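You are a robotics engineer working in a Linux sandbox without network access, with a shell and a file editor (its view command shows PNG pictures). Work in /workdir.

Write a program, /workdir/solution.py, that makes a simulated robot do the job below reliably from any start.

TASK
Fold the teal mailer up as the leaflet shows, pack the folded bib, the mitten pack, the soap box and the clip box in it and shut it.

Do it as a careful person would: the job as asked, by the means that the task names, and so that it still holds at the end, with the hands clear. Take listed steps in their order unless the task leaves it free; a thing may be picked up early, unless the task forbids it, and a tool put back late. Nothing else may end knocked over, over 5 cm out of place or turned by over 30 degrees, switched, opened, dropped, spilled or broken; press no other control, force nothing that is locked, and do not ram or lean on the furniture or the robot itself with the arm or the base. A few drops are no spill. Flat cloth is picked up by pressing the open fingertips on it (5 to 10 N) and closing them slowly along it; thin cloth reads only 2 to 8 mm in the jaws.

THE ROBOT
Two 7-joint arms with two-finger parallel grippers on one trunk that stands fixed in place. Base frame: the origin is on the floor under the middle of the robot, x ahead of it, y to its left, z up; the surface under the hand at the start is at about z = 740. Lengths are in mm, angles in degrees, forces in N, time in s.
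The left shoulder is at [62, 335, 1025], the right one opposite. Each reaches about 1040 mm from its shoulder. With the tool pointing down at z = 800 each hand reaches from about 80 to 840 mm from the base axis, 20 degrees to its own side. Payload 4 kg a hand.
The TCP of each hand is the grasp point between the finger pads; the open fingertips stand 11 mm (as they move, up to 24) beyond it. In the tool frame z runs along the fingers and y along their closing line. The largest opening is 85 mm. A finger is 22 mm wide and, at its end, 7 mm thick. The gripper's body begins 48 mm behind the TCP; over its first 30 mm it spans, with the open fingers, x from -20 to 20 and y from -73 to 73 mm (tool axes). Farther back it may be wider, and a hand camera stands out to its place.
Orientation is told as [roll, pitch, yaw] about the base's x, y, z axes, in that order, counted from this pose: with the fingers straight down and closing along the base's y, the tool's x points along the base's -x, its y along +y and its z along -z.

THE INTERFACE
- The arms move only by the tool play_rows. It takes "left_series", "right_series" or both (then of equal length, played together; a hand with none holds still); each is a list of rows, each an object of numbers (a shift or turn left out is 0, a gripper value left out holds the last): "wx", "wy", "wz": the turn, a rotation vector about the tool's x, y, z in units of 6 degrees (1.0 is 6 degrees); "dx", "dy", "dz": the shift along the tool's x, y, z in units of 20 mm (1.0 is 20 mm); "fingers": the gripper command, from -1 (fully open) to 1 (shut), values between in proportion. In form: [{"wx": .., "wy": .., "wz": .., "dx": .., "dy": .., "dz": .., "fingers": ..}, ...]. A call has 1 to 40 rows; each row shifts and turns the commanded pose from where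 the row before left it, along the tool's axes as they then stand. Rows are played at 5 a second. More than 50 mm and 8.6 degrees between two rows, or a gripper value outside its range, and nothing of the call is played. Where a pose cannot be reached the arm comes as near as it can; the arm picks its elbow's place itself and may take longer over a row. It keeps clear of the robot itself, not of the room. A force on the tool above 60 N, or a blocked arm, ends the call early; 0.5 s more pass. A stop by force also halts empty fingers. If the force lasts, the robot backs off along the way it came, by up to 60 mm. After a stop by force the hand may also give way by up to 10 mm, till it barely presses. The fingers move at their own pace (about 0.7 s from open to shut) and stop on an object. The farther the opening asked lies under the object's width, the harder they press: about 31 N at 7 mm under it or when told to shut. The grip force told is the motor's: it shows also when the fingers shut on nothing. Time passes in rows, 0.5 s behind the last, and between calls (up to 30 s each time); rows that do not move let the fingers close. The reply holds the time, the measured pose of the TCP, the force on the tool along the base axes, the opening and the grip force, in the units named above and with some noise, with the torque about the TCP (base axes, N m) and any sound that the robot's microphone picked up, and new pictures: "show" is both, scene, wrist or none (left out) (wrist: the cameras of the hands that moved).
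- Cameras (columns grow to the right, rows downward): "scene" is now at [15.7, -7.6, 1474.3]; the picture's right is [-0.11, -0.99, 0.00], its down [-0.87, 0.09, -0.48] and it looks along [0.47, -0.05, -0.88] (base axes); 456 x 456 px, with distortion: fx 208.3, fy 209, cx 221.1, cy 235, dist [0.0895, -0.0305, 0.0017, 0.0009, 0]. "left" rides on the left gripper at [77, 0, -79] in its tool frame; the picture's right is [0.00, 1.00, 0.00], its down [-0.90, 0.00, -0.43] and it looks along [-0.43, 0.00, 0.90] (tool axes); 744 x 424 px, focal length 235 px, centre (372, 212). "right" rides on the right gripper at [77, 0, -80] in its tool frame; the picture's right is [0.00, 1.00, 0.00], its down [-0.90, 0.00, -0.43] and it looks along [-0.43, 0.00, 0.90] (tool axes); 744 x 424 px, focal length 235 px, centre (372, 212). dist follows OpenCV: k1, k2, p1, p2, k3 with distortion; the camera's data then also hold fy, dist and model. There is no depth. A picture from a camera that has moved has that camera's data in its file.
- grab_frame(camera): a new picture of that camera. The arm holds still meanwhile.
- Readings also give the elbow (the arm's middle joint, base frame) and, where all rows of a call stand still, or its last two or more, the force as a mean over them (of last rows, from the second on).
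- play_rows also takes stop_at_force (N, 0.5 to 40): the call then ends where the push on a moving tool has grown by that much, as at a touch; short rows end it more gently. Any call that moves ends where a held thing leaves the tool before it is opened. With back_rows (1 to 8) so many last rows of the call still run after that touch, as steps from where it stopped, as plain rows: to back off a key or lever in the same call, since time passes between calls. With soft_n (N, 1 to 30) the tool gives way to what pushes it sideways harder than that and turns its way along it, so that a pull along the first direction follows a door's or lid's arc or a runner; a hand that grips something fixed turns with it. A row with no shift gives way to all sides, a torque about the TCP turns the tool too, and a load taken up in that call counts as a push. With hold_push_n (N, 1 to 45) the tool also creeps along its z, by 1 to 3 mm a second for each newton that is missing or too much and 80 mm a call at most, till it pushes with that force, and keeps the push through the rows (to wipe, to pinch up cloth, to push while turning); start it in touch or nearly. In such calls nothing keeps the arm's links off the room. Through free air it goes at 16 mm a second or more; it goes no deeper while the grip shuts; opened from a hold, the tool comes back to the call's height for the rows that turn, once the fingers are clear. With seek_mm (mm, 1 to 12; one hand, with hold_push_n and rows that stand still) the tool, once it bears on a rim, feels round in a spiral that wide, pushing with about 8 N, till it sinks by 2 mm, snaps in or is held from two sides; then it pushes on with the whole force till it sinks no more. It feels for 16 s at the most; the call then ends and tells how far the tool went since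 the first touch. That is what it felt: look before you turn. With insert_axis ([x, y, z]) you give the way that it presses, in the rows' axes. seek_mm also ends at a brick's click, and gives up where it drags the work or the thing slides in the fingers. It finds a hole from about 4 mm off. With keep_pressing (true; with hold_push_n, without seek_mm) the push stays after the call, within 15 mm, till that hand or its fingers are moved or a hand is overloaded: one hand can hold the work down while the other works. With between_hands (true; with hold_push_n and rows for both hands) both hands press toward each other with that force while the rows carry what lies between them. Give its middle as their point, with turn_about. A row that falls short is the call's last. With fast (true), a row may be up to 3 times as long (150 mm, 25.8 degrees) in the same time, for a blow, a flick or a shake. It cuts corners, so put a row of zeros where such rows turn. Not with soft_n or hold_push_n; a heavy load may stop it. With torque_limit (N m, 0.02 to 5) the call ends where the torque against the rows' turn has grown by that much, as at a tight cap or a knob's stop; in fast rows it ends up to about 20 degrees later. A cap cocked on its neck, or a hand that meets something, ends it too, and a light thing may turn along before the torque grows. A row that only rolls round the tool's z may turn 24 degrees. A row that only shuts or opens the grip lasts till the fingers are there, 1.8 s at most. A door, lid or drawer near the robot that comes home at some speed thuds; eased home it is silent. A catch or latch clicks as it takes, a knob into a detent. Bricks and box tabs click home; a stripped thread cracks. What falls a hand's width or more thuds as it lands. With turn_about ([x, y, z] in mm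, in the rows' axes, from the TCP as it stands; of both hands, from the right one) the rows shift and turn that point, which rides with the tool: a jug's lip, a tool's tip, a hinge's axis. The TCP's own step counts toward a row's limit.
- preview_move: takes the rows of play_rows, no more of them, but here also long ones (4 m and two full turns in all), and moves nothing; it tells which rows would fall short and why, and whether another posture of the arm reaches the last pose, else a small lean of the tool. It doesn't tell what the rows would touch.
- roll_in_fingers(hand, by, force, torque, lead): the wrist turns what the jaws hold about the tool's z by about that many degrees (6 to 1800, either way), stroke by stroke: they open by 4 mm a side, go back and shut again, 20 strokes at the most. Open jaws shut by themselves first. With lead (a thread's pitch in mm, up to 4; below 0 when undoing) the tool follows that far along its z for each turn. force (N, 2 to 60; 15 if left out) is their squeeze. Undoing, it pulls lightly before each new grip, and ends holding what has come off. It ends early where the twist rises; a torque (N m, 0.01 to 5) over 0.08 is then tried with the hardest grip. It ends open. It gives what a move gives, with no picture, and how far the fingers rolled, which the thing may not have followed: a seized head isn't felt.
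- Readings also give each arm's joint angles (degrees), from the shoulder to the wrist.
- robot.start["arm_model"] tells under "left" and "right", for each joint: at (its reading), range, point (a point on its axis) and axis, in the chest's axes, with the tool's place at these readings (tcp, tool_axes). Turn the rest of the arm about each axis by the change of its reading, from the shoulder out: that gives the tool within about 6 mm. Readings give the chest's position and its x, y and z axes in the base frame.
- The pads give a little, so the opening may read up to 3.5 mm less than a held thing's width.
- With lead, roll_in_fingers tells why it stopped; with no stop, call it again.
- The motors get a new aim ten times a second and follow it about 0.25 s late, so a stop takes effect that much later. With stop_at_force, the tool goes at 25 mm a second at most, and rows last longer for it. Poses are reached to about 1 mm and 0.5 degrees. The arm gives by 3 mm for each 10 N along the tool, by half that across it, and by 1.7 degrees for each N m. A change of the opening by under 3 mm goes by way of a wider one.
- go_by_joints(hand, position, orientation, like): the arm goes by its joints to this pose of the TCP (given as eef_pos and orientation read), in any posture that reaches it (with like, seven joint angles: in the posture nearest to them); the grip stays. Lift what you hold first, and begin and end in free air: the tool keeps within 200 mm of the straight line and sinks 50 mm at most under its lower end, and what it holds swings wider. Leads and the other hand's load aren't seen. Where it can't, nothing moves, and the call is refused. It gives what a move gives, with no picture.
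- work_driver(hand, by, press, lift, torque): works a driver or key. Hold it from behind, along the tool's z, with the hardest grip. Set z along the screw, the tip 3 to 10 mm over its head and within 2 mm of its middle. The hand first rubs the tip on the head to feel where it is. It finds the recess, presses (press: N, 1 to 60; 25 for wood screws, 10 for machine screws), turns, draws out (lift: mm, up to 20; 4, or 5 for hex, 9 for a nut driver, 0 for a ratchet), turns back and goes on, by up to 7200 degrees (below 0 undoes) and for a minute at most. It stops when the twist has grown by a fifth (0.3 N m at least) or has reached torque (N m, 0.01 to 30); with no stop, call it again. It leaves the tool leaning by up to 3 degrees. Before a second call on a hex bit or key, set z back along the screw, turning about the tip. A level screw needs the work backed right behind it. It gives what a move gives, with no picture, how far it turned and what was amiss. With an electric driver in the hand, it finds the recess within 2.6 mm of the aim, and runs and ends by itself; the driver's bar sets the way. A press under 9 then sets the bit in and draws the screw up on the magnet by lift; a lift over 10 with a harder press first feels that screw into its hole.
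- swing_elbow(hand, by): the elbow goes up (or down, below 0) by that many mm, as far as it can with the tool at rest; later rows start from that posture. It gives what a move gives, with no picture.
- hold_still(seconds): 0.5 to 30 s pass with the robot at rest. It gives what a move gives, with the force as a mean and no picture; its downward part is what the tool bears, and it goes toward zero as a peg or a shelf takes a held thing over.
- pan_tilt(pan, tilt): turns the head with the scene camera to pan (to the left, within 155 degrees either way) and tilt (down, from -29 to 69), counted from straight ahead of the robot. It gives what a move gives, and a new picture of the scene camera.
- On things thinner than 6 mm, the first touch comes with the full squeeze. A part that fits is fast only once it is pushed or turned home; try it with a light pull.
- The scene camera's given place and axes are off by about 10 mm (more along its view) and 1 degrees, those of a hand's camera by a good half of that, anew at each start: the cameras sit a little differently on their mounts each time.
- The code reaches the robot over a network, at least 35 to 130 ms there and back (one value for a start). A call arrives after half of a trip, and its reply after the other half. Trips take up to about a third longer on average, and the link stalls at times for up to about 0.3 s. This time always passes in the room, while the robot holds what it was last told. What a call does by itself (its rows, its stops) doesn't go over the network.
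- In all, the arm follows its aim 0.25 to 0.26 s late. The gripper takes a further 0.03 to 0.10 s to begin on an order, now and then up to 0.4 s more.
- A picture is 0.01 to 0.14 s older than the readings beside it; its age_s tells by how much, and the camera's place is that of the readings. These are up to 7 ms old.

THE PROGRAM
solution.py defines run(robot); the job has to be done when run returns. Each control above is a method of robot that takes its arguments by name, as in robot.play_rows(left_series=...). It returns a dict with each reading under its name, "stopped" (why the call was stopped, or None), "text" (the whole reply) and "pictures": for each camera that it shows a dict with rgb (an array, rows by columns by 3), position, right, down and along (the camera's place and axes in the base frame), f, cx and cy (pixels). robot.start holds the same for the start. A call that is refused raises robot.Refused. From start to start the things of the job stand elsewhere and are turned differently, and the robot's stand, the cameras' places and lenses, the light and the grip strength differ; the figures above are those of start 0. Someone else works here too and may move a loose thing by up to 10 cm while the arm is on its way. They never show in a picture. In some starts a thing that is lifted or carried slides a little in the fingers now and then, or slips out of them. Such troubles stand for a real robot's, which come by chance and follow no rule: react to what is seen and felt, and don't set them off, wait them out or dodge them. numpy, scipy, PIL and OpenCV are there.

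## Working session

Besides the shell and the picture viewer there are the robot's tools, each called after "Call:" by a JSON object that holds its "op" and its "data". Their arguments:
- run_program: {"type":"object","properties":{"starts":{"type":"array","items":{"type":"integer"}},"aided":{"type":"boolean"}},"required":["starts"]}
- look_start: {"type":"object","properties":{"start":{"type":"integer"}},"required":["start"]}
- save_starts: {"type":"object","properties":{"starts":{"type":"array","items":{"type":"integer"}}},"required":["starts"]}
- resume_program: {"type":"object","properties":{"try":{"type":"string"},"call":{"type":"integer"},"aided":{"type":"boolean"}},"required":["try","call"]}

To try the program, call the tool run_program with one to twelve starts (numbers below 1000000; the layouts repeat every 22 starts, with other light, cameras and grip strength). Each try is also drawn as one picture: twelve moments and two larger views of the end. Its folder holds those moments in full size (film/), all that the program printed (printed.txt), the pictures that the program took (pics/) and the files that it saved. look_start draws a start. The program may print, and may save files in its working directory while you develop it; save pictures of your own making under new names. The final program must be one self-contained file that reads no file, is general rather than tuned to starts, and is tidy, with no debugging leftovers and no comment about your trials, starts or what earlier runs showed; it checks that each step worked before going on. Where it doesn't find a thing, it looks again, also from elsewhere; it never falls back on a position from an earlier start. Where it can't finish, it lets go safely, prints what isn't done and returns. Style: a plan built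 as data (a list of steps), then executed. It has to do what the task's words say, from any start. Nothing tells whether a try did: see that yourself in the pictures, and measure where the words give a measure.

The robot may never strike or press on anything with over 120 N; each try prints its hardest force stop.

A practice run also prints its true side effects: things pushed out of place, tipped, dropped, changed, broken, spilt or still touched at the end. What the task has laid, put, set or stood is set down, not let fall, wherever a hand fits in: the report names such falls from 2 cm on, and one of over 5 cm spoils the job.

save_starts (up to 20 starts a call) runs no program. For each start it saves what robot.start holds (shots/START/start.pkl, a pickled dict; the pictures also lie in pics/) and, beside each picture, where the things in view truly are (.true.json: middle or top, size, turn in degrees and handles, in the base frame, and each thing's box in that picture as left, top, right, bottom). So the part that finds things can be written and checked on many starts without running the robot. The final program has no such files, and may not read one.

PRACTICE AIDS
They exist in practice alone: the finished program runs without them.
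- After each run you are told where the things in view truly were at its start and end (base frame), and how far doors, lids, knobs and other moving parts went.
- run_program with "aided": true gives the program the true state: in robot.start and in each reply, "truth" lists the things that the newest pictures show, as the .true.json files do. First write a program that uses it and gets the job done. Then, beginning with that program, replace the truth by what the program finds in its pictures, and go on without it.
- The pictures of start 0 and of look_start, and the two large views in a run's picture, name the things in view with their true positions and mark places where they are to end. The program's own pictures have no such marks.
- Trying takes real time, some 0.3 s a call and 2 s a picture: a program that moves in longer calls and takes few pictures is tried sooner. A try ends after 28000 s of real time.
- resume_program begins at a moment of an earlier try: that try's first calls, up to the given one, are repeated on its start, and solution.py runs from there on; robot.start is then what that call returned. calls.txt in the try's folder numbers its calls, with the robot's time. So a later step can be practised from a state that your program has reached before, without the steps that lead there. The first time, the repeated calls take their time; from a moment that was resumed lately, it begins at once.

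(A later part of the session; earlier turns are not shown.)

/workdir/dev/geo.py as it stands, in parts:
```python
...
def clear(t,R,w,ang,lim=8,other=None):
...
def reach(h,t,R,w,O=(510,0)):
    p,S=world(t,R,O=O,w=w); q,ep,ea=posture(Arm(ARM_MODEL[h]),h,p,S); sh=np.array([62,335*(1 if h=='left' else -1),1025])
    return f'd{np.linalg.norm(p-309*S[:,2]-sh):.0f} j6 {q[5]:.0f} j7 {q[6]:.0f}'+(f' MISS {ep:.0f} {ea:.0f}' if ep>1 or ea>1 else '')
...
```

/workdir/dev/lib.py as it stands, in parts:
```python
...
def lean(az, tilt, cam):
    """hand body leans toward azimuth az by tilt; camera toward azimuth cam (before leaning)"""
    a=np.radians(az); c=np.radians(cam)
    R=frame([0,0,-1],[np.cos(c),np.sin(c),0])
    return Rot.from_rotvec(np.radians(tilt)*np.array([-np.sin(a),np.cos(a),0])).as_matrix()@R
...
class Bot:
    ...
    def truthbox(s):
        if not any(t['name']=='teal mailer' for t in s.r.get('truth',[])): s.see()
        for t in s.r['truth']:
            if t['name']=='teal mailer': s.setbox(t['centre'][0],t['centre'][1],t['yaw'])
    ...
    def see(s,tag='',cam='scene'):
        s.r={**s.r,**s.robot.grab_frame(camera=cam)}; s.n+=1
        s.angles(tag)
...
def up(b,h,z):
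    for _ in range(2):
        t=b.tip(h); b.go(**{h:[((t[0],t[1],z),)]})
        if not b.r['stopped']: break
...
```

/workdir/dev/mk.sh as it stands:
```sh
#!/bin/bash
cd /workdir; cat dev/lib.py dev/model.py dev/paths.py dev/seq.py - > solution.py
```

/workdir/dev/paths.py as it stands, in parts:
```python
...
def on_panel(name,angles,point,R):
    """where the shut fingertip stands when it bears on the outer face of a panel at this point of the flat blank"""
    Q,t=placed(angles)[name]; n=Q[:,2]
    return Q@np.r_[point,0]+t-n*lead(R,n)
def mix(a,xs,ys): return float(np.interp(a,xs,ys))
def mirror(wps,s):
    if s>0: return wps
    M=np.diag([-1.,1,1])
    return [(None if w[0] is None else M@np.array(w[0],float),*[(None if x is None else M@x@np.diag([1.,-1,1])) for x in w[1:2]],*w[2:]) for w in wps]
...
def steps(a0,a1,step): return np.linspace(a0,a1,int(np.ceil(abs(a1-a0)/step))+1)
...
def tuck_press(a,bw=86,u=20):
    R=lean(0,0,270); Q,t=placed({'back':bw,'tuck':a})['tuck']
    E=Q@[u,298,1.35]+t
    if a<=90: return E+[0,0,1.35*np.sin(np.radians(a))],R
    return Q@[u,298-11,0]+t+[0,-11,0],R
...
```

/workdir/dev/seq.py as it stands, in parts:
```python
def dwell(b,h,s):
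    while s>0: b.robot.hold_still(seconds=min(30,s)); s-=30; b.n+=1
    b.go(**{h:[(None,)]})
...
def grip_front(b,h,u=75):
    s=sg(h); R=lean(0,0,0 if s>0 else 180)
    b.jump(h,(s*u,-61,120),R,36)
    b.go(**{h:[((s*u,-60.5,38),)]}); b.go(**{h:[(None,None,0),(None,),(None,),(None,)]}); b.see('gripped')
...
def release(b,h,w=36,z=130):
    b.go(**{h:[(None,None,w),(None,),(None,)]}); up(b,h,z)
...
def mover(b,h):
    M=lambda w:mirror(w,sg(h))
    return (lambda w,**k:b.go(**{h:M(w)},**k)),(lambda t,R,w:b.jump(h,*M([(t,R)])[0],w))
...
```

```bash
cd /workdir; ls runs/037_start20 runs/037_start20/film runs/037_start20/pics | head -100; cat runs/037_start20/printed.txt | cut -c1-260; ls pics; cat solution.py | sed -n '/^def run/,$p'
```

```text
runs/037_start20:
calls.txt
film
film.png
pics
printed.txt
solution.py

runs/037_start20/film:
00_522s.png
01_568s.png
02_577s.png
03_586s.png
04_609s.png
05_635s.png
06_661s.png
07_669s.png
08_676s.png
09_681s.png
10_706s.png
11_710s.png

runs/037_start20/pics:
227_left.json
227_left.png
237_scene.json
237_scene.png
239_scene.json
239_scene.png
241_scene.json
241_scene.png
244_scene.json
244_scene.png
248_scene.json
248_scene.png
250_scene.json
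250_scene.png
252_scene.json
252_scene.png
255_scene.json
255_scene.png
257_scene.json
257_scene.png
263_scene.json
263_scene.png
269_scene.json
269_scene.png
272_scene.json
272_scene.png
274_scene.json
274_scene.png
277_scene.json
277_scene.png
279_scene.json
279_scene.png
281_left.json
281_left.png
282_scene.json
282_scene.png
284_scene.json
284_scene.png
286_scene.json
286_scene.png
288_scene.json
288_scene.png
290_scene.json
290_scene.png
292_scene.json
292_scene.png
294_scene.json
294_scene.png
296_scene.json
296_scene.png
299_scene.json
299_scene.png
302_scene.json
302_scene.png
6 jump right [254.5   0.3 150.2] [-15.  34. -37.  94.  23.  60. 152.] 0.0 [-16.  34. -38.  94.  23.  60. 152.] 
7  r tip[156.1  -0.3  99.9] e[ 1.1 -0.3 -0.1] 0.2 F[0.4 0.2 0. ] w50.0 oF[-1.2  0.2  2.3]  
8  r tip[83.6 -0.7 49.7] e[ 0.7 -0.7 -0.3] 0.2 F[ 0.8 -0.6  1.6] w50.0 oF[-0.7 -0.1  4.4]  
    9 half 512,-5,742 y-89 t0 LBE=90 LFE=90 LIW=98 LOW=90 LT=82 RBE=90 RFE=90 RIW=11 ROW=90 RT=99
10  r tip[92.5 -0.5 15.5] e[ 0.9 -0.5 -0.4] 0.2 F[-1.1  0.3  0.6] w31.6 oF[ 1.3 -0.6  2.3]  
    11 70 512,-6,742 y-89 t0 LBE=90 LFE=90 LIW=98 LOW=90 LT=82 RBE=90 RFE=90 RIW=59 ROW=90 RT=99
12  r tip[100.5   0.2  15.7] e[0.4 0.1 4. ] 0.2 F[ 0.4 -1.8  8.3] w9.3 oF[-0.6  1.6  4.4]  
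    13 shut 513,-5,741 y-89 t0 LBE=90 LFE=90 LIW=98 LOW=90 LT=82 RBE=90 RFE=90 RIW=107 ROW=90 RT=73
14  r tip[101.3  -0.2  11.7] e[ 1.2 -0.3 -0.3] 0.2 F[-0.2  0.1  0.1] w30.0 oF[ 0.3 -0.3  1.7]  
15  r tip[101.5  -0.5 129.9] e[ 0.3 -0.3 -0.1] 0.2 F[-0.2 -0.2 -1. ] w30.0 oF[ 0.5 -1.   2.1]  
    16 both 512,-5,742 y-89 t0 FW=90 LBE=90 LFE=90 LIW=98 LOW=90 LT=82 RIW=100 ROW=90 RT=79
18 jump right [195.6  98.8 212.7] [-12.  49. -26.  56.  -8.  86. 100.] 0.0 [-12.  49. -26.  56.  -8.  86. 100.] 
19  r tip[125.   99.3 133. ] e[-0.4  0.4  0.2] 0.5 F[-0.  -1.   0.5] w0.0 oF[-0.6  0.3  2. ]  
    20 at wing 512,-5,742 y-89 t0 BW=88 FW=90 LBE=90 LFE=90 LIW=98 LOW=90 LT=82 RT=80
21  r tip[125.   29.3 131.7] e[1.5 0.8 0.1] 0.6 F[ 1.8  2.4 -1. ] w0.0 oF[-1.1 -1.4  3.3]  heard: click, click
    22 wing 60 510,-6,743 y-90 t1 FW=90 LBE=90 LFE=90 LIW=98 LOW=90 LT=82 RBE=90 RIW=99 RLW=36 ROW=90 RT=80
23  r tip[ 80.1  56.5 151. ] e[18.3  8.  13.6] 2.8 F[29.2  3.1 20.6] w0.0 oF[-21.1  -3.1   5.5]  
    24 wing 150 525,8,753 y-83 t7 FW=90 LBE=90 LFE=90 LIW=98 LOW=90 LT=82 RIW=99 RLW=69 ROW=90 RT=80
26  r tip[ 79.1  56.7 148.8] e[17.2  8.2 11.4] 2.6 F[26.1  4.9 16.4] w0.0 oF[-24.3  -4.1   7.2]  
    27 held 525,11,752 y-83 t6 FW=90 LBE=90 LFE=90 LIW=98 LOW=90 LT=83 RIW=99 RLW=68 ROW=90 RT=80
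28  r tip[166.3  13.4 192.9] e[ 1.1 -1.5  0.2] 0.4 F[0.2 0.2 0.2] w0.0 oF[0.3 0.1 2.3]  
    29 free 512,-6,742 y-89 t0 BW=91 FW=90 LBE=90 LFE=90 LIW=99 LOW=90 LT=82 L=5 RLW=50 RT=81
31 jump right [149.  -12.  143.5] [ -9.  32. -14. 102. -30.  50. -72.] 0.0 [ -7.  32. -12. 102. -31.  51. -71.] 
32  r tip[109.3 -11.1  75. ] e[ 0.1  0.9 -0.4] 0.0 F[-0.4 -0.1  0.1] w39.9 oF[-0.3  0.3  2.1]  
33  r tip[110.1 -12.3  61.3] e[0. 0. 0.] 0.0 F[ 0.5 -1.3  0.8] w39.9 oF[ 0.   0.3 -0.2]  
34  r tip[108.8 -11.   61. ] e[-1.1  1.2 -0.6] 0.9 F[ 1.3 -3.3 20. ] w41.1 oF[-2.1  1.4  0.4]  
    35 pinned 512,-5,742 y-89 t0 LBE=90 LFE=90 LIW=99 LOW=90 LT=82 RFE=90 RIW=98 RLW=57 ROW=90 RT=81
36  l tip[-100.   -25.3   30.1] e[ 0.1 -0.3  0.1] 0.2 F[ 1.6  0.2 -0.9] w30.4 oF[ 1.4 -3.3 21.2]  
37  l tip[-99.9 -25.2 129.9] e[ 0.2  0.1 -0.1] 0.2 F[ 0.6 -0.3  0.3] w30.4 oF[ 1.8 -2.1 20.8]  
39 jump left [-195.    98.4  212.6] [-12.  47. -26.  59.  -9.  83.  99.] 0.0 [-12.  47. -27.  59.  -8.  83.  98.] 
40  l tip[-125.5  100.2  133.1] e[-0.1  1.3  0.3] 0.2 F[ 0.5  1.  -0.5] w0.3 oF[ 1.5 -1.6 19.9]  
    41 at wing 513,-5,741 y-89 t0 FW=90 LT=82 L=1 RBE=90 RFE=90 RIW=98 RLW=55 ROW=90 RT=81
43  l tip[-124.1   29.1  130.4] e[-0.6  0.8 -1.2] 0.6 F[0.2 0.7 0.1] w0.3 oF[0.  0.1 0.4]  
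    44 wing 60 494,4,741 y-79 t0 LBE=90 LLW=2 LT=82 L=5 RBE=90 RFE=90 RIW=98 RLW=49 ROW=90 RT=81
45  l tip[-69.7  50.4 141. ] e[-7.2  2.3  3.8] 0.4 F[-12.5  -1.3   9.8] w0.3 oF[ 9.4 -0.8  2.4]  
    46 wing 150 509,-5,746 y-90 t3 LLW=-1 LT=82 L=21 RBE=90 RFE=90 RIW=89 RLW=48 ROW=90 RT=90 TF=3
48  l tip[-69.1  50.5 139.8] e[-6.6  2.4  2.6] 0.3 F[-11.2   0.2   6.1] w0.3 oF[10.7 -0.8  2.2]  
    49 held 510,-6,746 y-90 t2 LLW=-1 LT=82 L=22 RBE=90 RFE=90 RIW=88 RLW=46 ROW=90 RT=91 TF=3
50  l tip[-164.8   15.   191.6] e[ 0.3  0.3 -1.1] 0.2 F[ 0.1 -0.   0.6] w0.3 oF[-0.5 -0.2  0.1]  
    51 free 492,7,741 y-78 t0 BW=91 FW=90 LLW=2 RBE=90 RFE=90 RIW=88 RLW=45 ROW=90 RT=91 TF=1
52 jump left [-80.4  57.3 288.4] [ 12.  41. -36.  52.  23.  93. 140.] 0.0 [ 12.  41. -35.  52.  22.  92. 140.] 
53  l tip[-19.9  76.8 250.6] e[ 0.1 -0.1  0.3] 0.3 F[-0.9  0.5  0.1] w0.3 oF[0. 0. 0.]  
    54 above 492,7,741 y-78 t0 BW=91 FW=90 L=10 RBE=90 RFE=90 RIW=88 RLW=45 ROW=90 RT=91 TF=1
55  l tip[-19.3  76.1 228.5] e[ 0.7 -0.8  0.2] 0.2 F[-0.1 -0.3  0.4] w0.3 oF[-0.4 -0.5  0.4]  
    56 touch 492,7,741 y-78 t0 BW=91 FW=90 L=10 RBE=90 RFE=90 RIW=88 RLW=45 ROW=90 RT=91 TF=1
57  l tip[-18.9  51.2 236.3] e[ 1.1 -0.7  0. ] 0.2 F[-0.3 -0.7  0.3] w0.3 oF[-0.3 -0.7  0. ]  
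    58 ahead 492,7,741 y-78 t0 BW=91 FW=90 L=10 RBE=90 RFE=90 RIW=88 RLW=45 ROW=90 RT=91 TF=1
59  l tip[-19.6  46.1 223.8] e[ 0.4 -0.8 -0.5] 0.2 F[-0.1  0.   0.2] w0.3 oF[1.3 0.2 0.6]  
    60 down 492,7,741 y-78 t0 BW=91 FW=90 L=10 RBE=90 RFE=90 RIW=88 RLW=45 ROW=90 RT=91 TF=1
61  l tip[-20.   25.  214.4] e[ 0.  -1.2 -0.2] 0.3 F[-0.1  0.3 -0.5] w0.3 oF[ 0.5 -0.3 -0.3]  
    62 tuck 60 492,7,741 y-78 t0 BW=91 FW=90 L=10 RBE=90 RFE=90 RIW=88 RLW=45 ROW=90 RT=91 TF=1
63  l tip[-19.7  16.  186.8] e[ 0.3 -0.5 -0.2] 0.3 F[0.  0.3 0.9] w0.3 oF[ 0.6 -0.1 -0.5]  
    64 tuck 90 485,5,741 y-78 t0 FW=90 LLW=2 L=11 RBE=90 RFE=90 RIW=88 RLW=45 ROW=90 RT=91 TF=1
65  l tip[-19.8  19.1 162.1] e[ 0.2 -1.3 -0.8] 0.3 F[ 0.1 -0.5 -0.3] w0.3 oF[-0.6  0.5 -0.3]  
    66 tuck 120 481,5,741 y-79 t0 FW=90 LLW=2 L=10 RBE=90 RFE=90 RIW=88 RLW=45 ROW=90 RT=91 TF=1
67  l tip[-19.2  29.2 147.9] e[ 0.8 -1.3 -0.8] 0.4 F[-0.  -0.4  0.1] w0.3 oF[0.3 0.1 0.2]  
    68 tuck 142 480,4,741 y-79 t0 BW=91 LLW=2 L=10 RBE=90 RFE=90 RIW=88 RLW=45 ROW=90 RT=91 TF=1
70  l tip[-19.2  29.1 148.3] e[ 0.8 -1.4 -0.4] 0.4 F[-0.7  0.4  0.1] w0.3 oF[ 0.1 -0.2  0.6]  
    71 held 480,4,741 y-79 t0 BW=91 LLW=2 L=10 RBE=90 RFE=90 RIW=88 RLW=45 ROW=90 RT=91 TF=1
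72  l tip[-19.2  19.7 206.3] e[ 0.7 -1.6  0.2] 0.4 F[ 0.2 -0.7  1.1] w0.3 oF[-0.3 -0.1  0.7]  
73  l tip[-18.7  18.6 259.8] e[ 0.4 -1.1 -0.2] 0.4 F[-1.  -0.6 -0.8] w0.3 oF[ 0.1 -0.5 -0.4]  
    74 free 480,4,741 y-79 t0 BW=91 FW=90 L=10 RBE=90 RFE=90 RIW=88 RLW=45 ROW=90 RT=91 TF=1
a.png
b.png
scenes.png
def run(robot):
    b=Bot(robot); b.truthbox(); b.w['right']=0; b.w['left']=30; b.log=False
    grip_wall(b,'left'); release(b,'right'); b.log=True
    roll(b,'right'); release(b,'right',30); b.see('both'); b.truthbox()
    fold_wing(b,'right')
    pin_wall(b,'right'); release(b,'left',30); b.truthbox()
    fold_wing(b,'left')
    go,jump=mover(b,'left'); t,R=tuck_press(0)
    jump(t+[60,-20,50],R,0); go([(t+[0,0,12],)],show='wrist'); b.see('above')
    go([(t+[0,0,-10],None,None,2)],stop_at_force=5); b.see('touch')
    go([(t+[0,-25,-2],None,None,5)]); b.see('ahead')
    go([(t+[0,-30,-14],None,None,3),(None,),(None,)]); b.see('down')
    a0=45
    for a in (60,90,120,142):
        go([(*tuck_press(x),None,5) for x in steps(a0,a,6)]); b.see(f'tuck {a}'); a0=a
    dwell(b,'left',20); b.see('held')
    go([tuck_press(x) for x in steps(142,70,6)]); up(b,'left',260); b.see('free')
```

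View /workdir/runs/037_start20/film.png

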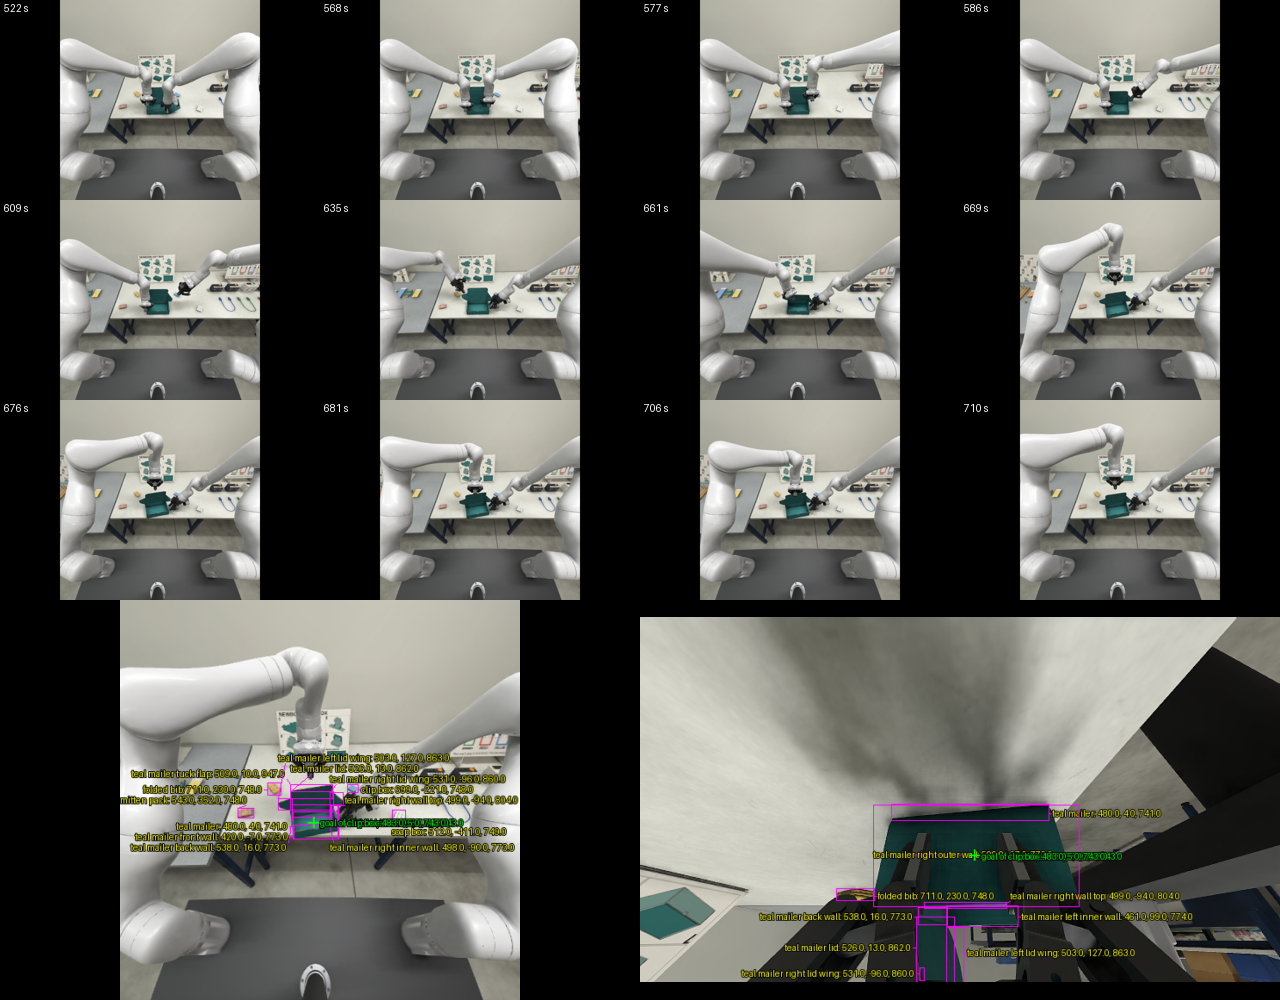

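View /workdir/runs/037_start20/pics/227_left.png

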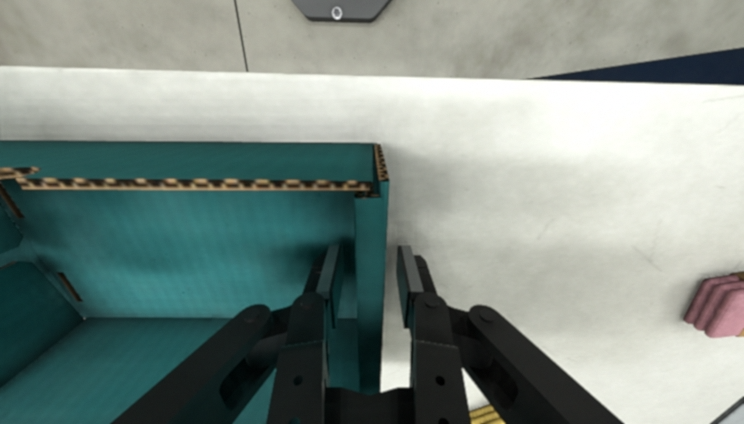

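```bash
cd /workdir; cat dev/t2.py | head -30; cat dev/ikt.py | head -20
cat >> dev/paths.py <<'EOF'
def wing_ang(a): return {'back':mix(a,[-10,10,90,130],[90,92,92,88]),'lid':mix(a,[-10,15,60,90,150],[0,9,8,3,-7]),'right wing':a}
def wing(a):
    K=[-15,60,110,160]
    R=lean(mix(a,K,[20,0,-45,-80]),mix(a,K,[28,28,24,24]),mix(a,K,[195,205,220,240]))
    return on_panel('right wing',wing_ang(a),(92.4+mix(a,[60,120],[44,40]),124+56),R),R
def wall_hold(tilt=35):
    return np.array([100,-34,36.]),lean(-90,tilt,270)
EOF
cat > dev/t2.py <<'EOF'
exec(open('/workdir/dev/geo.py').read()); exec(open('/workdir/dev/paths.py').read())
np.set_printoptions(suppress=True)
done={'front':90,'back':90}
for s in('left','right'):
    done.update({s+' front ear':90,s+' back ear':90,s+' outer':90,s+' top':90,s+' inner':90})
for tilt in (25,35,45):
    t,R=wall_hold(tilt); print('hold',tilt,reach('right',t,R,9), reach('left',*mirror([(t,R)],-1)[0],9))
    for lam in (90,70,60,50,45):
        print('   ',lam,clear(t,R,9,{**done,'lid':90-lam,'right wing':92,'left wing':92,'tuck':92}))
oth=(*mirror([wall_hold()],-1)[0],9)
for a in (-20,0,30,60,90,110,130,150,160):
    t,R=wing(a); print(a,np.round(t),reach('right',t,R,0),clear(t,R,0,{**done,**wing_ang(a)},other=oth))
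EOF
python3 dev/t2.py
```

```text
exec(open('/workdir/dev/geo.py').read()); exec(open('/workdir/dev/paths.py').read())
BOX={'back':88,'front':90,**{f'{s} {n}':90 for s in('left','right') for n in('front ear','back ear','outer','top','inner')}}
for a in (-25,0,30,60,90,110,130,150):
    t,R=wing(a)
    print(a,np.round(t),clear(t,R,0,{**BOX,**wing_ang(a)},lim=16,other=((-100,-25,30),lean(0,0,270),10)),'|',reach('right',t,R,0))
BOX.update({'left wing':90,'right wing':90})
pin=(*mirror([wall_pin()],-1)[0],40)
print('pin',clear(*pin,BOX,lim=12),reach('right',*wall_pin(),40))
for a in (0,30,60,90,115,140):
    t,R=tuck_press(a)
    print(a,np.round(t),clear(t,R,0,{**BOX,'back':86,'tuck':a},lim=16,other=pin),'|',reach('right',t,R,0))
for lam,tk in ((92,80),(70,80),(50,80),(42,95),(34,115),(28,113),(22,108),(16,102),(0,None)):
    t,R,w,_=close_lid(lam,tk if lam<50 else None); A={**BOX,'lid':92-lam,'tuck':tk or 90}
    Q,tt=placed(A)['tuck']
    print(lam,np.round(t),round(w),'tuck end',np.round(Q@[0,298,0]+tt),clear(t,R,w,A,lim=10,other=pin),'|',reach('right',t,R,w),'| pin',clear(*pin,A,lim=6))
exec(open('/workdir/dev/lib.py').read())
def world(t,S,O=(505,0),yaw=-90,w=0):
    B=Rot.from_euler('z',yaw,degrees=True).as_matrix(); R=B@S
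    return np.array([O[0],O[1],740.])+B@np.array(t,float)-R[:,2]*tip_len(w),R
def sols(h,p,R,n=30):
    arm=Arm(ARM_MODEL[h]); rng=np.random.default_rng(0); out=[]
    for i in range(n):
        q=rng.uniform(arm.rng[:,0],arm.rng[:,1])*0.8
        q,ep,ea=arm.ik(p,R,q,it=100)
        if ep<1 and ea<1: out.append((q,arm.fk(q)[2][3]))
    return out
hold 25 d364 j6 39 j7 58 d364 j6 39 j7 58
    90 tip/front 0, tip/right front ear 2, tip/right outer -0, tip/right top -0, tip/right inner -0, link/front -1, link/right outer 5, link/right top 6, link/right inner 6
    70 tip/front 0, tip/right front ear 2, tip/right outer -0, tip/right top -0, tip/right inner -0, link/front -1, link/right outer 5, link/right top 6, link/right inner 6, block/tuck -0
    60 tip/front 0, tip/right front ear 2, tip/right outer -0, tip/right top -0, tip/right inner -0, link/front -1, link/right outer 5, link/right top 6, link/right inner 6, body/tuck 5, block/tuck -1
    50 tip/front 0, tip/right front ear 2, tip/right outer -0, tip/right top -0, tip/right inner -0, link/front -1, link/tuck -1, link/right outer 5, link/right top 6, link/right inner 6, link/right wing 3, block/tuck -1
    45 tip/front 0, tip/right front ear 2, tip/right outer -0, tip/right top -0, tip/right inner -0, link/front -1, link/tuck -1, link/right outer 5, link/right top 6, link/right inner 6, link/right wing 0, block/lid 0, block/tuck -1, block/right wing 7
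hold 35 d325 j6 45 j7 31 d325 j6 45 j7 31
    90 tip/front -1, tip/right front ear 2, tip/right outer -0, tip/right top -0, tip/right inner -0, link/front -1, link/right front ear 7, link/right outer 4, link/right top 5, link/right inner 5
    70 tip/front -1, tip/right front ear 2, tip/right outer -0, tip/right top -0, tip/right inner -0, link/front -1, link/right front ear 7, link/right outer 4, link/right top 5, link/right inner 5
    60 tip/front -1, tip/right front ear 2, tip/right outer -0, tip/right top -0, tip/right inner -0, link/front -1, link/right front ear 7, link/right outer 4, link/right top 5, link/right inner 5, block/tuck 6
    50 tip/front -1, tip/right front ear 2, tip/right outer -0, tip/right top -0, tip/right inner -0, link/front -1, link/right front ear 7, link/right outer 4, link/right top 5, link/right inner 5
    45 tip/front -1, tip/right front ear 2, tip/right outer -0, tip/right top -0, tip/right inner -0, link/front -1, link/tuck 3, link/right front ear 7, link/right outer 4, link/right top 5, link/right inner 5, link/right wing 5
hold 45 d295 j6 57 j7 11 d295 j6 57 j7 11
    90 tip/front -1, tip/right front ear 2, tip/right outer -0, tip/right top -0, tip/right inner -0, link/front -1, link/right front ear 6, link/right outer 2, link/right top 6, link/right inner 6
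    70 tip/front -1, tip/right front ear 2, tip/right outer -0, tip/right top -0, tip/right inner -0, link/front -1, link/right front ear 6, link/right outer 2, link/right top 6, link/right inner 6
    60 tip/front -1, tip/right front ear 2, tip/right outer -0, tip/right top -0, tip/right inner -0, link/front -1, link/right front ear 6, link/right outer 2, link/right top 6, link/right inner 6
    50 tip/front -1, tip/right front ear 2, tip/right outer -0, tip/right top -0, tip/right inner -0, link/front -1, link/right front ear 6, link/right outer 2, link/right top 6, link/right inner 6
    45 tip/front -1, tip/right front ear 2, tip/right outer -0, tip/right top -0, tip/right inner -0, link/front -1, link/right front ear 6, link/right outer 2, link/right top 6, link/right inner 6
-20 [131.  84. 121.] d603 j6 67 j7 98 tip/right wing 0, link/right wing -1
0 [136.  65. 121.] d574 j6 62 j7 101 tip/right wing 0, link/right wing -1
30 [137.  37. 118.] d524 j6 51 j7 106 tip/right wing -0, link/right wing 2
60 [125.  17. 114.] d484 j6 42 j7 109 tip/right wing -0, link/right wing 2
90 [106.  12. 117.] d428 j6 24 j7 107 tip/right wing -0, link/right wing 1
110 [ 90.  18. 121.] d423 j6 20 j7 97 tip/right wing 0, link/right wing -1
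130 [ 73.  32. 124.] d436 j6 21 j7 90 tip/right wing 0, link/right wing 1
150 [ 63.  43. 125.] d453 j6 38 j7 63 tip/right wing 0, link/right wing 3
160 [ 59.  47. 124.] d464 j6 42 j7 65 tip/right wing 0, link/right wing 3
```

```bash
cd /workdir; cat >> dev/paths.py <<'EOF'
def wing(a):
    K=[-15,60,110,160]
    R=lean(mix(a,K,[45,15,-35,-75]),mix(a,K,[35,35,32,30]),mix(a,K,[205,205,205,215]))
    return on_panel('right wing',wing_ang(a),(92.4+mix(a,[60,120],[44,40]),124+58),R),R
def wall_hold(tilt=40,v=-14,z=44):
    return np.array([100,v,z]),lean(-90,tilt,270)
EOF
cat > dev/t2.py <<'EOF'
exec(open('/workdir/dev/geo.py').read()); exec(open('/workdir/dev/paths.py').read())
np.set_printoptions(suppress=True)
done={'front':90,'back':90}
for s in('left','right'):
    done.update({s+' front ear':90,s+' back ear':90,s+' outer':90,s+' top':90,s+' inner':90})
F=lambda s:', '.join(x for x in s.split(', ') if not any(k in x for k in('outer','top','inner','ear')))
for tilt,v,z in ((30,-22,44),(35,-18,46),(40,-14,46),(45,-12,48)):
    t,R=wall_hold(tilt,v,z); print('hold',tilt,reach('right',t,R,9))
    for lam in (90,60,50,45):
        print('   ',lam,F(clear(t,R,9,{**done,'lid':90-lam,'right wing':92,'left wing':92,'tuck':92})))
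oth=(*mirror([wall_hold()],-1)[0],9)
for a in (-20,0,30,60,90,110,130,150,160):
    t,R=wing(a); print(a,np.round(t),reach('right',t,R,0),clear(t,R,0,{**done,**wing_ang(a)},other=oth))
EOF
python3 dev/t2.py
```

```text
hold 30 d353 j6 40 j7 49
    90 link/front 5
    60 link/front 5, link/right wing 8, block/tuck 2
    50 tip/right wing 5, link/front 5, link/tuck -1, link/right wing -1, block/lid 6, block/tuck 4
    45 tip/right wing -0, link/front 5, link/tuck -1, link/right wing -1, block/lid 5, block/tuck 5
hold 35 d337 j6 43 j7 36
    90 link/front 5
    60 link/front 5, link/right wing 7, block/tuck 5
    50 tip/right wing 3, link/front 5, link/tuck -1, link/right wing -1
    45 tip/right wing -0, link/front 5, link/tuck -1, link/right wing -1
hold 40 d322 j6 48 j7 26
    90 link/front 3
    60 link/front 3, link/right wing 7, block/tuck 6
    50 tip/right wing 4, link/front 3, link/tuck -1, link/right wing -1
    45 tip/right wing -0, link/front 3, link/tuck -1, link/right wing -1
hold 45 d309 j6 55 j7 17
    90 link/front 2
    60 link/front 2
    50 tip/right wing 3, link/front 2, link/tuck 2, link/right wing -1
    45 tip/right wing -0, link/front 2, link/tuck -1, link/right wing -1
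-20 [131.  83. 123.] d679 j6 94 j7 102 tip/right wing -0, link/right wing -1
0 [136.  65. 123.] d645 j6 85 j7 105 tip/right wing 0, link/right wing 1
30 [136.  36. 120.] d581 j6 69 j7 110 tip/right wing -0, link/right wing 3
60 [124.  16. 116.] d525 j6 54 j7 113 tip/right wing -0, link/right wing 3
90 [105.  11. 119.] d431 j6 25 j7 113 tip/right wing -0, link/right wing 2
110 [ 90.  18. 123.] d397 j6 11 j7 102 tip/right wing 0, link/right wing 3
130 [ 75.  31. 126.] d398 j6 13 j7 41 tip/right wing -0, link/right wing 4
150 [ 61.  46. 126.] d418 j6 22 j7 31 tip/right wing -0, link/right wing 5
160 [ 58.  50. 126.] d430 j6 28 j7 31 tip/right wing -0, link/right wing 5
```

```bash
cd /workdir; cat >> dev/seq.py <<'EOF'
def seat(b,h):
    go,jump=mover(b,h); R=lean(0,0,270)
    go([((101,0,85),R),(None,None,0),(None,),(None,),((100,0,72),)]); go([((100,0,50),None,None,2)],stop_at_force=25); b.see('seated')
    go([((100,0,130),)])
def fold_wing(b,h,top=160):
    go,jump=mover(b,h); t,R=wing(-25); t=t+[0,12,0]
    jump(t+[70,0,80],R,0); go([(t+[40,0,5],R),(t,R)]); b.see('at wing'); a0=-20
    for a in (60,110,top):
        go([wing(x) for x in steps(a0,a,8)]); b.see(f'wing {a}'); a0=a
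    dwell(b,h,15); b.see('held')
    go([wing(x) for x in steps(top,75,8)]+[(wing(75)[0]+[50,-10,60],)]); b.see('free')
def fold_tuck(b,h,u=40):
    go,jump=mover(b,h); t,R=tuck_press(0,90,u)
    jump(t+[60,-20,50],R,0); go([(t+[0,0,12],)],show='wrist'); b.see('above')
    go([(t+[0,0,-10],None,None,2)],stop_at_force=5); b.see('touch')
    go([(t+[0,-25,-2],None,None,5)]); b.see('ahead')
    go([(t+[0,-30,-14],None,None,3),(None,),(None,)]); b.see('down')
    a0=45
    for a in (60,90,120,142):
        go([(*tuck_press(x,88,u),None,5) for x in steps(a0,a,6)]); b.see(f'tuck {a}'); a0=a
    dwell(b,h,20); b.see('held')
    go([tuck_press(x,88,u) for x in steps(142,70,6)]); up(b,h,260); b.see('free')
EOF
dev/mk.sh <<'EOF'
def run(robot):
    b=Bot(robot); b.truthbox(); b.w['right']=30; b.w['left']=0
    seat(b,'right')
    grip_front(b,'right',50); release(b,'left',30); seat(b,'left')
    fold_wing(b,'left')
    grip_front(b,'left',50); release(b,'right')
    fold_wing(b,'right')
    fold_tuck(b,'right')
EOF
```

```text
(no output)
```

Call:
{"op": "resume_program", "data": {"try": "037_start20", "call": 203, "aided": true}}

```text
start 20: the program ran to its end; ended at 761 s after 76 calls; force stops 0; side effects: none; picture: runs/038_start20/film.png
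truly, at the start (base frame, mm): teal mailer middle [562.0, -1.0, 741.0], turned -89.0 degrees; folded bib middle [711.0, 230.0, 748.0], turned -142.0 degrees; teal mailer inside top [566.0, -1.0, 743.0], turned -89.0 degrees; mitten pack middle [543.0, 352.0, 748.0], turned -77.0 degrees; soap box middle [512.0, -411.0, 749.0], turned 149.0 degrees; clip box middle [699.0, -221.0, 748.0], turned 49.0 degrees; teal mailer right inner wall middle [567.0, -205.0, 741.0], turned to 0.0 degrees (shut 90.0, open 0.0); teal mailer right wall top middle [566.0, -171.0, 741.0], turned to 0.0 degrees (shut 90.0, open 0.0); teal mailer right front ear middle [474.0, -130.0, 741.0], turned to -0.0 degrees (shut 90.0, open 0.0); teal mailer right outer wall middle [565.0, -136.0, 741.0], turned to -0.0 degrees (shut 90.0, open 0.0); teal mailer left front ear middle [468.0, 124.0, 741.0], turned to -0.0 degrees (shut 90.0, open 0.0); teal mailer left wall top middle [557.0, 169.0, 741.0], turned to 0.0 degrees (shut 90.0, open 0.0); teal mailer left outer wall middle [558.0, 134.0, 741.0], turned to -0.0 degrees (shut 90.0, open 0.0); teal mailer left inner wall middle [556.0, 203.0, 741.0], turned to 0.0 degrees (shut 90.0, open 0.0); teal mailer right back ear middle [656.0, -125.0, 741.0], turned to 0.0 degrees (shut 90.0, open 0.0); teal mailer front wall middle [470.0, -3.0, 741.0], turned to 0.0 degrees (shut 90.0, open 0.0)
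truly, at the end (base frame, mm): teal mailer middle [471.0, 57.0, 741.0], turned -110.0 degrees; folded bib middle [711.0, 230.0, 748.0], turned -142.0 degrees; teal mailer inside top [475.0, 56.0, 743.0], turned -110.0 degrees; mitten pack middle [543.0, 352.0, 748.0], turned -77.0 degrees; soap box middle [512.0, -411.0, 749.0], turned 149.0 degrees; clip box middle [699.0, -221.0, 748.0], turned 49.0 degrees; teal mailer lid middle [527.0, 37.0, 863.0], turned to 1.5 degrees (shut 90.0, open 0.0); teal mailer right wall top middle [437.0, -37.0, 804.0], turned to 91.9 degrees (shut 90.0, open 0.0); teal mailer right lid wing middle [488.0, -71.0, 864.0], turned to 1.4 degrees (shut 90.0, open 0.0); teal mailer tuck flap middle [525.0, 38.0, 950.0], turned to 1.5 degrees (shut 90.0, open 0.0); teal mailer right inner wall middle [438.0, -34.0, 773.0], turned to 87.4 degrees (shut 90.0, open 0.0); teal mailer back wall middle [528.0, 37.0, 773.0], turned to 89.5 degrees (shut 90.0, open 0.0); teal mailer right outer wall middle [436.0, -40.0, 773.0], turned to 89.6 degrees (shut 90.0, open 0.0); teal mailer front wall middle [414.0, 77.0, 773.0], turned to 90.4 degrees (shut 90.0, open 0.0); teal mailer right back ear middle [469.0, -48.0, 772.0], turned to 89.5 degrees (shut 90.0, open 0.0); teal mailer right front ear middle [406.0, -26.0, 772.0], turned to 89.5 degrees (shut 90.0, open 0.0)
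truly, parts that move: teal mailer right inner wall turns from 90 (shut) to 0 (open) degrees: 0 at the start, 0 to 108.3 on the way, 87.4 at the end; teal mailer right wall top turns from 90 (shut) to 0 (open) degrees: 0 at the start, 0 to 99.1 on the way, 91.9 at the end; teal mailer right front ear turns from 90 (shut) to 0 (open) degrees: -0 at the start, -0 to 90 on the way, 89.5 at the end; teal mailer right outer wall turns from 90 (shut) to 0 (open) degrees: -0 at the start, -0 to 90.4 on the way, 89.6 at the end; teal mailer left front ear turns from 90 (shut) to 0 (open) degrees: -0 at the start, -0 to 89.6 on the way, 89.5 at the end; teal mailer left wall top turns from 90 (shut) to 0 (open) degrees: 0 at the start, 0 to 92.1 on the way, 91.9 at the end; teal mailer left outer wall turns from 90 (shut) to 0 (open) degrees: -0 at the start, -0 to 90 on the way, 89.6 at the end; teal mailer left inner wall turns from 90 (shut) to 0 (open) degrees: 0 at the start, 0 to 98.7 on the way, 87.4 at the end
W=2 ROW=90 RT=92 TF=-1
52  r tip[163.7   2.5 177.7] e[-0.5  0.   0.5] 0.2 F[ 0.2 -0.7  0. ] w0.0 oF[ 0.6  0.1 -0.3]  stops so far: 2
    53 free 471,58,741 y-108 t0 BW=90 FW=90 L=2 RBE=90 RFE=90 RIW=87 RLW=1 ROW=90 RT=92 TF=-1
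54 jump right [100.   40.7 288.5] [  7.  37. -37.  59.  22.  90. 143.] 0.0 [  7.  38. -38.  59.  22.  90. 142.] stops so far: 2
55  r tip[ 41.3  60.6 249.7] e[ 1.1  0.1 -1.2] 0.5 F[ 0.6  0.6 -0.5] w0.0 oF[ 0.5 -0.  -0.7]  stops so far: 2
    56 above 471,58,741 y-108 t0 BW=90 FW=90 L=2 RBE=90 RFE=90 RIW=87 RLW=1 ROW=90 RT=92 TF=-1
57  r tip[ 40.8  60.4 228.7] e[ 0.6 -0.1 -0.2] 0.4 F[ 0.5 -0.1 -0.7] w0.0 oF[-0.4 -0.3 -0.7]  stops so far: 2
    58 touch 471,58,741 y-108 t0 BW=90 FW=90 L=2 RBE=90 RFE=90 RIW=87 RLW=1 ROW=90 RT=92 TF=-1
59  r tip[ 40.3  35.  237.3] e[ 0.1 -0.5  0.4] 0.4 F[0.5 0.3 0.3] w0.0 oF[-0.2  0.2 -0.1]  stops so far: 2
    60 ahead 471,58,741 y-108 t0 BW=90 FW=90 L=2 RBE=90 RFE=90 RIW=87 RLW=1 ROW=90 RT=92 TF=-1
61  r tip[ 40.6  29.9 224.7] e[ 0.4 -0.6 -0.2] 0.4 F[-0.5 -0.6  0.1] w0.0 oF[-0.1  0.6  0.4]  stops so far: 2
    62 down 471,58,741 y-108 t0 BW=90 FW=90 L=2 RBE=90 RFE=90 RIW=87 RLW=1 ROW=90 RT=92 TF=-1
63  r tip[ 40.8  18.4 213. ] e[ 0.7 -0.3 -0.3] 0.1 F[0.2 0.6 0.6] w0.0 oF[ 0.6 -0.3  0.2]  stops so far: 2
    64 tuck 60 471,58,741 y-108 t0 BW=90 FW=90 L=2 RBE=90 RFE=90 RIW=87 RLW=1 ROW=90 RT=92 TF=-1
65  r tip[ 40.9   9.1 184.7] e[ 0.9 -1.1 -0.7] 0.1 F[ 1.1 -0.4  0. ] w0.0 oF[ 0.4 -0.5 -0.2]  stops so far: 2
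    66 tuck 90 471,58,741 y-108 t0 BW=90 FW=90 L=2 RBE=90 RFE=90 RIW=87 RLW=1 ROW=90 RT=92
67  r tip[ 40.7  13.5 161.8] e[ 0.7 -1.2  0. ] 0.2 F[0.7 0.4 0.8] w0.0 oF[-0.7 -1.1  0.2]  stops so far: 2
    68 tuck 120 471,58,741 y-108 t0 BW=90 FW=90 L=2 RBE=90 RFE=90 RIW=87 RLW=1 ROW=90 RT=92 TF=3
69  r tip[ 41.1  24.4 146.7] e[ 1.  -1.  -1.2] 0.1 F[ 0.3 -0.7 -1. ] w0.0 oF[ 0.   0.2 -0.4]  stops so far: 2
    70 tuck 142 471,58,741 y-108 t0 BW=90 FW=90 L=2 RBE=90 RFE=90 RIW=87 RLW=1 ROW=90 RT=92 TF=2
72  r tip[ 41.2  24.4 147.2] e[ 1.1 -1.  -0.7] 0.2 F[-0.2  0.  -0.3] w0.0 oF[0.4 1.  0.2]  stops so far: 2
    73 held 471,58,741 y-108 t0 BW=90 FW=90 L=2 RBE=90 RFE=90 RIW=87 RLW=1 ROW=90 RT=92 TF=2
74  r tip[ 40.   12.6 205. ] e[ 0.  -1.6  0.4] 0.1 F[-0.1  0.4 -0.3] w0.0 oF[-0.3  0.  -0.8]  stops so far: 2
75  r tip[ 40.   11.9 259.9] e[-0.  -0.7 -0.1] 0.1 F[ 0.   0.3 -0.4] w0.0 oF[-0.3 -0.9 -0.5]  stops so far: 2
    76 free 471,57,741 y-110 t0 BW=90 FW=90 L=2 RBE=90 RFE=90 RIW=87 RLW=1 ROW=90 RT=92 TF=2
```

```bash
cd /workdir; head -54 runs/038_start20/printed.txt | cut -c1-230
```

```text
1  r tip[100.1  -0.3  70.8] e[ 0.1 -0.2 -1.2] 0.1 F[-0.2 -0.1 -0.6] w0.2 oF[0.4 0.6 1.9]  
2  r tip[100.    0.   65.4] e[0. 0. 0.] 0.0 F[-0.  -1.   0.2] w0.2 oF[-0.3 -0.5  0.7]  heard: click, click
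    3 seated 512,-5,742 y-89 t0 LFE=90 LIW=98 LOW=90 LT=82 RBE=90 RFE=90 RIW=87 ROW=90 RT=92
4  r tip[101.5  -0.3 129.5] e[ 1.5 -0.3 -0.5] 0.1 F[-0.2  0.2  0.1] w0.2 oF[-0.1  0.5 -0.2]  
6 jump right [ 50.2 -61.3 119.9] [  17.   36.  -28.   93.   19.   56. -140.] 0.0 [  17.   36.  -28.   94.   20.   56. -140.] 
7  r tip[ 50.3 -59.8  36.9] e[ 0.3  0.7 -1.1] 0.1 F[ 0.4 -0.3 -0.1] w35.9 oF[-0.1  0.3  0.2]  
8  r tip[ 49.6 -59.9  37.5] e[-0.3  0.6 -0.4] 0.4 F[0.3 0.6 1. ] w2.7 oF[-1.1  0.1 -0.5]  
    9 gripped 513,-5,742 y-89 t0 FW=90 LFE=90 LIW=98 LOW=90 LT=82 RBE=90 RFE=90 RIW=87 ROW=90 RT=92
10  l tip[-99.7 -25.2  29.7] e[ 0.2 -0.1 -0.5] 0.0 F[-0.1  0.9 -0.5] w30.4 oF[-0.  -0.4 -0.1]  
11  l tip[-100.   -24.5  129.8] e[-0.4  0.7 -0.2] 0.0 F[ 0.6  0.1 -0.6] w30.4 oF[ 0.8 -0.  -0.1]  
12  l tip[-100.2    0.    71.7] e[-0.1  0.  -0.3] 0.2 F[-1.  -0.1 -0.2] w0.0 oF[-0.4 -0.3  0. ]  
13  l tip[-99.5   0.9  65.6] e[0. 0. 0.] 0.0 F[0.3 0.2 1.5] w0.0 oF[ 0.3 -0.6  0.9]  
    14 seated 513,-5,742 y-89 t0 FW=90 LFE=90 LIW=87 LOW=90 LT=92 RBE=90 RFE=90 RIW=87 ROW=90 RT=92
15  l tip[-100.8   -0.6  130.5] e[-0.8 -0.5  0.5] 0.6 F[ 0.1  0.1 -0.3] w0.0 oF[-0.5  0.1  0. ]  
16 jump left [-198.7   99.3  202.7] [ -6.  63. -26.  31.  -6. 109. 103.] 0.0 [ -6.  63. -27.  31.  -5. 109. 102.] 
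17  l tip[-127.4   98.8  123.8] e[ 1.2 -0.3  1. ] 0.3 F[-0.  -0.5 -0.3] w0.0 oF[ 0.   0.  -0.4]  
    18 at wing 513,-5,742 y-89 t0 BW=88 FW=90 LT=92 L=-1 RBE=90 RFE=90 RIW=87 ROW=90 RT=92
19  l tip[-125.3   16.3  116.3] e[-1.6  0.2  0.1] 0.5 F[-0.3  1.5  1.2] w0.0 oF[ 0.2 -2.8  0.6]  
    20 wing 60 512,-4,743 y-88 t1 FW=91 LIW=87 LLW=53 LOW=90 LT=92 RBE=90 RFE=90 RIW=87 ROW=90 RT=92
21  l tip[-90.3  18.  123.1] e[-0.2 -0.4 -0. ] 0.1 F[-2.1  0.3  0.5] w0.0 oF[ 1.2 -0.1 -0.5]  
    22 wing 110 514,-5,743 y-90 t1 FW=91 LIW=87 LOW=90 LT=92 L=1 RBE=90 RFE=90 RIW=87 ROW=90 RT=92
23  l tip[-57.2  49.7 126.1] e[ 0.6 -0.6  0.6] 0.1 F[-0.8 -1.  -0.6] w0.0 oF[0.  1.6 0.6]  
    24 wing 160 514,-6,742 y-90 t0 FW=90 LIW=87 LT=92 L=-6 RBE=90 RFE=90 RIW=87 ROW=90 RT=92 TF=-1
26  l tip[-57.4  50.  126.2] e[ 0.4 -0.2  0.7] 0.2 F[-0.7 -0.5  0.6] w0.0 oF[0.6 0.7 0.1]  
    27 held 514,-6,742 y-90 t0 FW=90 LIW=87 LT=92 L=-6 RBE=90 RFE=90 RIW=87 ROW=90 RT=92 TF=-1
28  l tip[-163.6    1.   178.3] e[ 0.5 -1.5  1. ] 0.4 F[-1.2 -0.5  0. ] w0.0 oF[ 0.4  0.1 -0.5]  
    29 free 513,-5,742 y-89 t0 BW=89 FW=90 LLW=95 L=-1 RBE=90 RFE=90 RIW=87 ROW=90 RT=92
31 jump left [-49.8 -61.3 120.1] [  19.   36.  -27.   92.   19.   56. -143.] 0.0 [  19.   36.  -28.   92.   19.   56. -143.] 
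32  l tip[-44.6 -54.6  64.8] e[ 3.4  5.4 26.7] 5.1 F[-7.6 -7.4 46.2] w36.1 oF[-2.3  4.  -2.3]  
34  l tip[-42.4 -53.7  64.6] e[-1.   0.4 -0.1] 0.8 F[-1.4  1.7  1.9] w0.1 oF[ 0.7 -0.2  0.2]  
    35 gripped 515,-9,742 y-90 t0 FW=90 LFE=90 LIW=87 LOW=90 LT=92 RBE=90 RFE=90 RIW=87 ROW=90 RT=92
36  r tip[ 54.6 -58.2  33.5] e[ 3.7  2.4 -4.6] 2.5 F[-0.4  1.1  1.3] w36.1 oF[-0.2  1.2  1.6]  
37  r tip[ 73.9 -77.2  63.8] e[0. 0. 0.] 0.0 F[ 1.7  1.2 -1.4] w36.1 oF[ 0.3 -0.1  0.4]  stops so far: 1 | stopped in row 4 (right hand): the arm was blocked (hand on the other arm); the commanded pose is now the measured one
38  r tip[ 87.4 -86.9  96.5] e[0. 0. 0.] 0.0 F[ 0.8  0.8 -0.1] w36.1 oF[-0.3 -0.1  1.1]  stops so far: 2 | stopped in row 3 (right hand): the arm was blocked (hand on the other arm); the commanded pose is now the measured one
40 jump right [198.7  99.1 203.1] [ -5.  66. -26.  24.  -5. 114. 104.] 0.0 [ -5.  66. -29.  24.  -3. 114. 103.] stops so far: 2
41  r tip[128.7  99.4 121.4] e[ 0.1  0.3 -1.4] 0.3 F[ 0.6 -0.5  0.1] w0.0 oF[-0.6  0.1 -0.2]  stops so far: 2
    42 at wing 515,-12,741 y-88 t0 FW=90 LFE=90 LIW=87 LOW=90 LT=92 L=-1 RBE=90 RT=92 TF=-1
43  r tip[124.7  15.7 117.4] e[ 1.  -0.3  1.2] 0.4 F[0.4 0.6 2.5] w0.0 oF[0.3 0.2 0.6]  stops so far: 2
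    44 wing 60 486,-4,742 y-102 t0 FW=90 LFE=90 LIW=87 LOW=90 LT=92 L=3 RBE=90 RLW=2 ROW=90 RT=92 TF=-1
45  r tip[ 91.7  19.  125.1] e[1.6 0.7 2.1] 0.1 F[1.4 0.6 4.9] w0.0 oF[-0.  -0.2 -0.5]  stops so far: 2
    46 wing 110 480,34,742 y-100 t0 BW=90 FW=90 LLW=95 LT=92 L=9 RBE=90 RFE=90 RIW=87 RLW=9 RT=92 TF=-1
47  r tip[ 60.4  50.9 129.3] e[3.5 0.8 3.7] 2.1 F[ 9.5 -0.7  4.4] w0.0 oF[-8.8  1.3 -4. ]  stops so far: 2
    48 wing 160 470,58,741 y-107 t0 BW=90 FW=90 L=1 RBE=90 RFE=90 RIW=87 RLW=2 ROW=90 RT=92 TF=-1
50  r tip[ 60.2  50.8 129.6] e[3.3 0.7 4. ] 2.1 F[ 9.6 -0.7  3.8] w0.0 oF[-9.5  1.1 -3.8]  stops so far: 2
    51 held 470,58,741 y-107 t0 BW=90 FW=90 L=1 RBE=90 RFE=90 RIW=87 RLW=2 ROW=90 RT=92 TF=-1
52  r tip[163.7   2.5 177.7] e[-0.5  0.   0.5] 0.2 F[ 0.2 -0.7  0. ] w0.0 oF[ 0.6  0.1 -0.3]  stops so far: 2
    53 free 471,58,741 y-108 t0 BW=90 FW=90 L=2 RBE=90 RFE=90 RIW=87 RLW=1 ROW=90 RT=92 TF=-1
54 jump right [100.   40.7 288.5] [  7.  37. -37.  59.  22.  90. 143.] 0.0 [  7.  38. -38.  59.  22.  90. 142.] stops so far: 2
55  r tip[ 41.3  60.6 249.7] e[ 1.1  0.1 -1.2] 0.5 F[ 0.6  0.6 -0.5] w0.0 oF[ 0.5 -0.  -0.7]  stops so far: 2
    56 above 471,58,741 y-108 t0 BW=90 FW=90 L=2 RBE=90 RFE=90 RIW=87 RLW=1 ROW=90 RT=92 TF=-1
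57  r tip[ 40.8  60.4 228.7] e[ 0.6 -0.1 -0.2] 0.4 F[ 0.5 -0.1 -0.7] w0.0 oF[-0.4 -0.3 -0.7]  stops so far: 2
    58 touch 471,58,741 y-108 t0 BW=90 FW=90 L=2 RBE=90 RFE=90 RIW=87 RLW=1 ROW=90 RT=92 TF=-1
59  r tip[ 40.3  35.  237.3] e[ 0.1 -0.5  0.4] 0.4 F[0.5 0.3 0.3] w0.0 oF[-0.2  0.2 -0.1]  stops so far: 2
    60 ahead 471,58,741 y-108 t0 BW=90 FW=90 L=2 RBE=90 RFE=90 RIW=87 RLW=1 ROW=90 RT=92 TF=-1
```

```bash
cd /workdir; sed -n '228,236p' runs/038_start20/calls.txt | cut -c1-150; cat >> dev/paths.py <<'EOF'
def wing(a):
    K=[-15,60,110,160]
    R=lean(mix(a,K,[25,10,-35,-75]),mix(a,K,[35,35,32,30]),mix(a,K,[200,205,205,215]))
    return on_panel('right wing',wing_ang(a),(92.4+mix(a,[60,120],[44,40]),124+58),R),R
EOF
dev/mk.sh <<'EOF'
def run(robot):
    b=Bot(robot); b.truthbox(); b.w['right']=0; b.w['left']=0
    release(b,'right'); b.go(right=[((200,-60,180),)])
    grip_front(b,'left',60); b.truthbox()
    fold_wing(b,'right')
    fold_tuck(b,'right',50)
EOF
```

```text
228 642.2 s hold_still
229 643.0 s play_rows
230 643.1 s grab_frame
231 646.9 s play_rows
232 647.0 s grab_frame
233 648.1 s play_rows
234 662.2 s go_by_joints
235 663.4 s play_rows
236 665.4 s play_rows
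```

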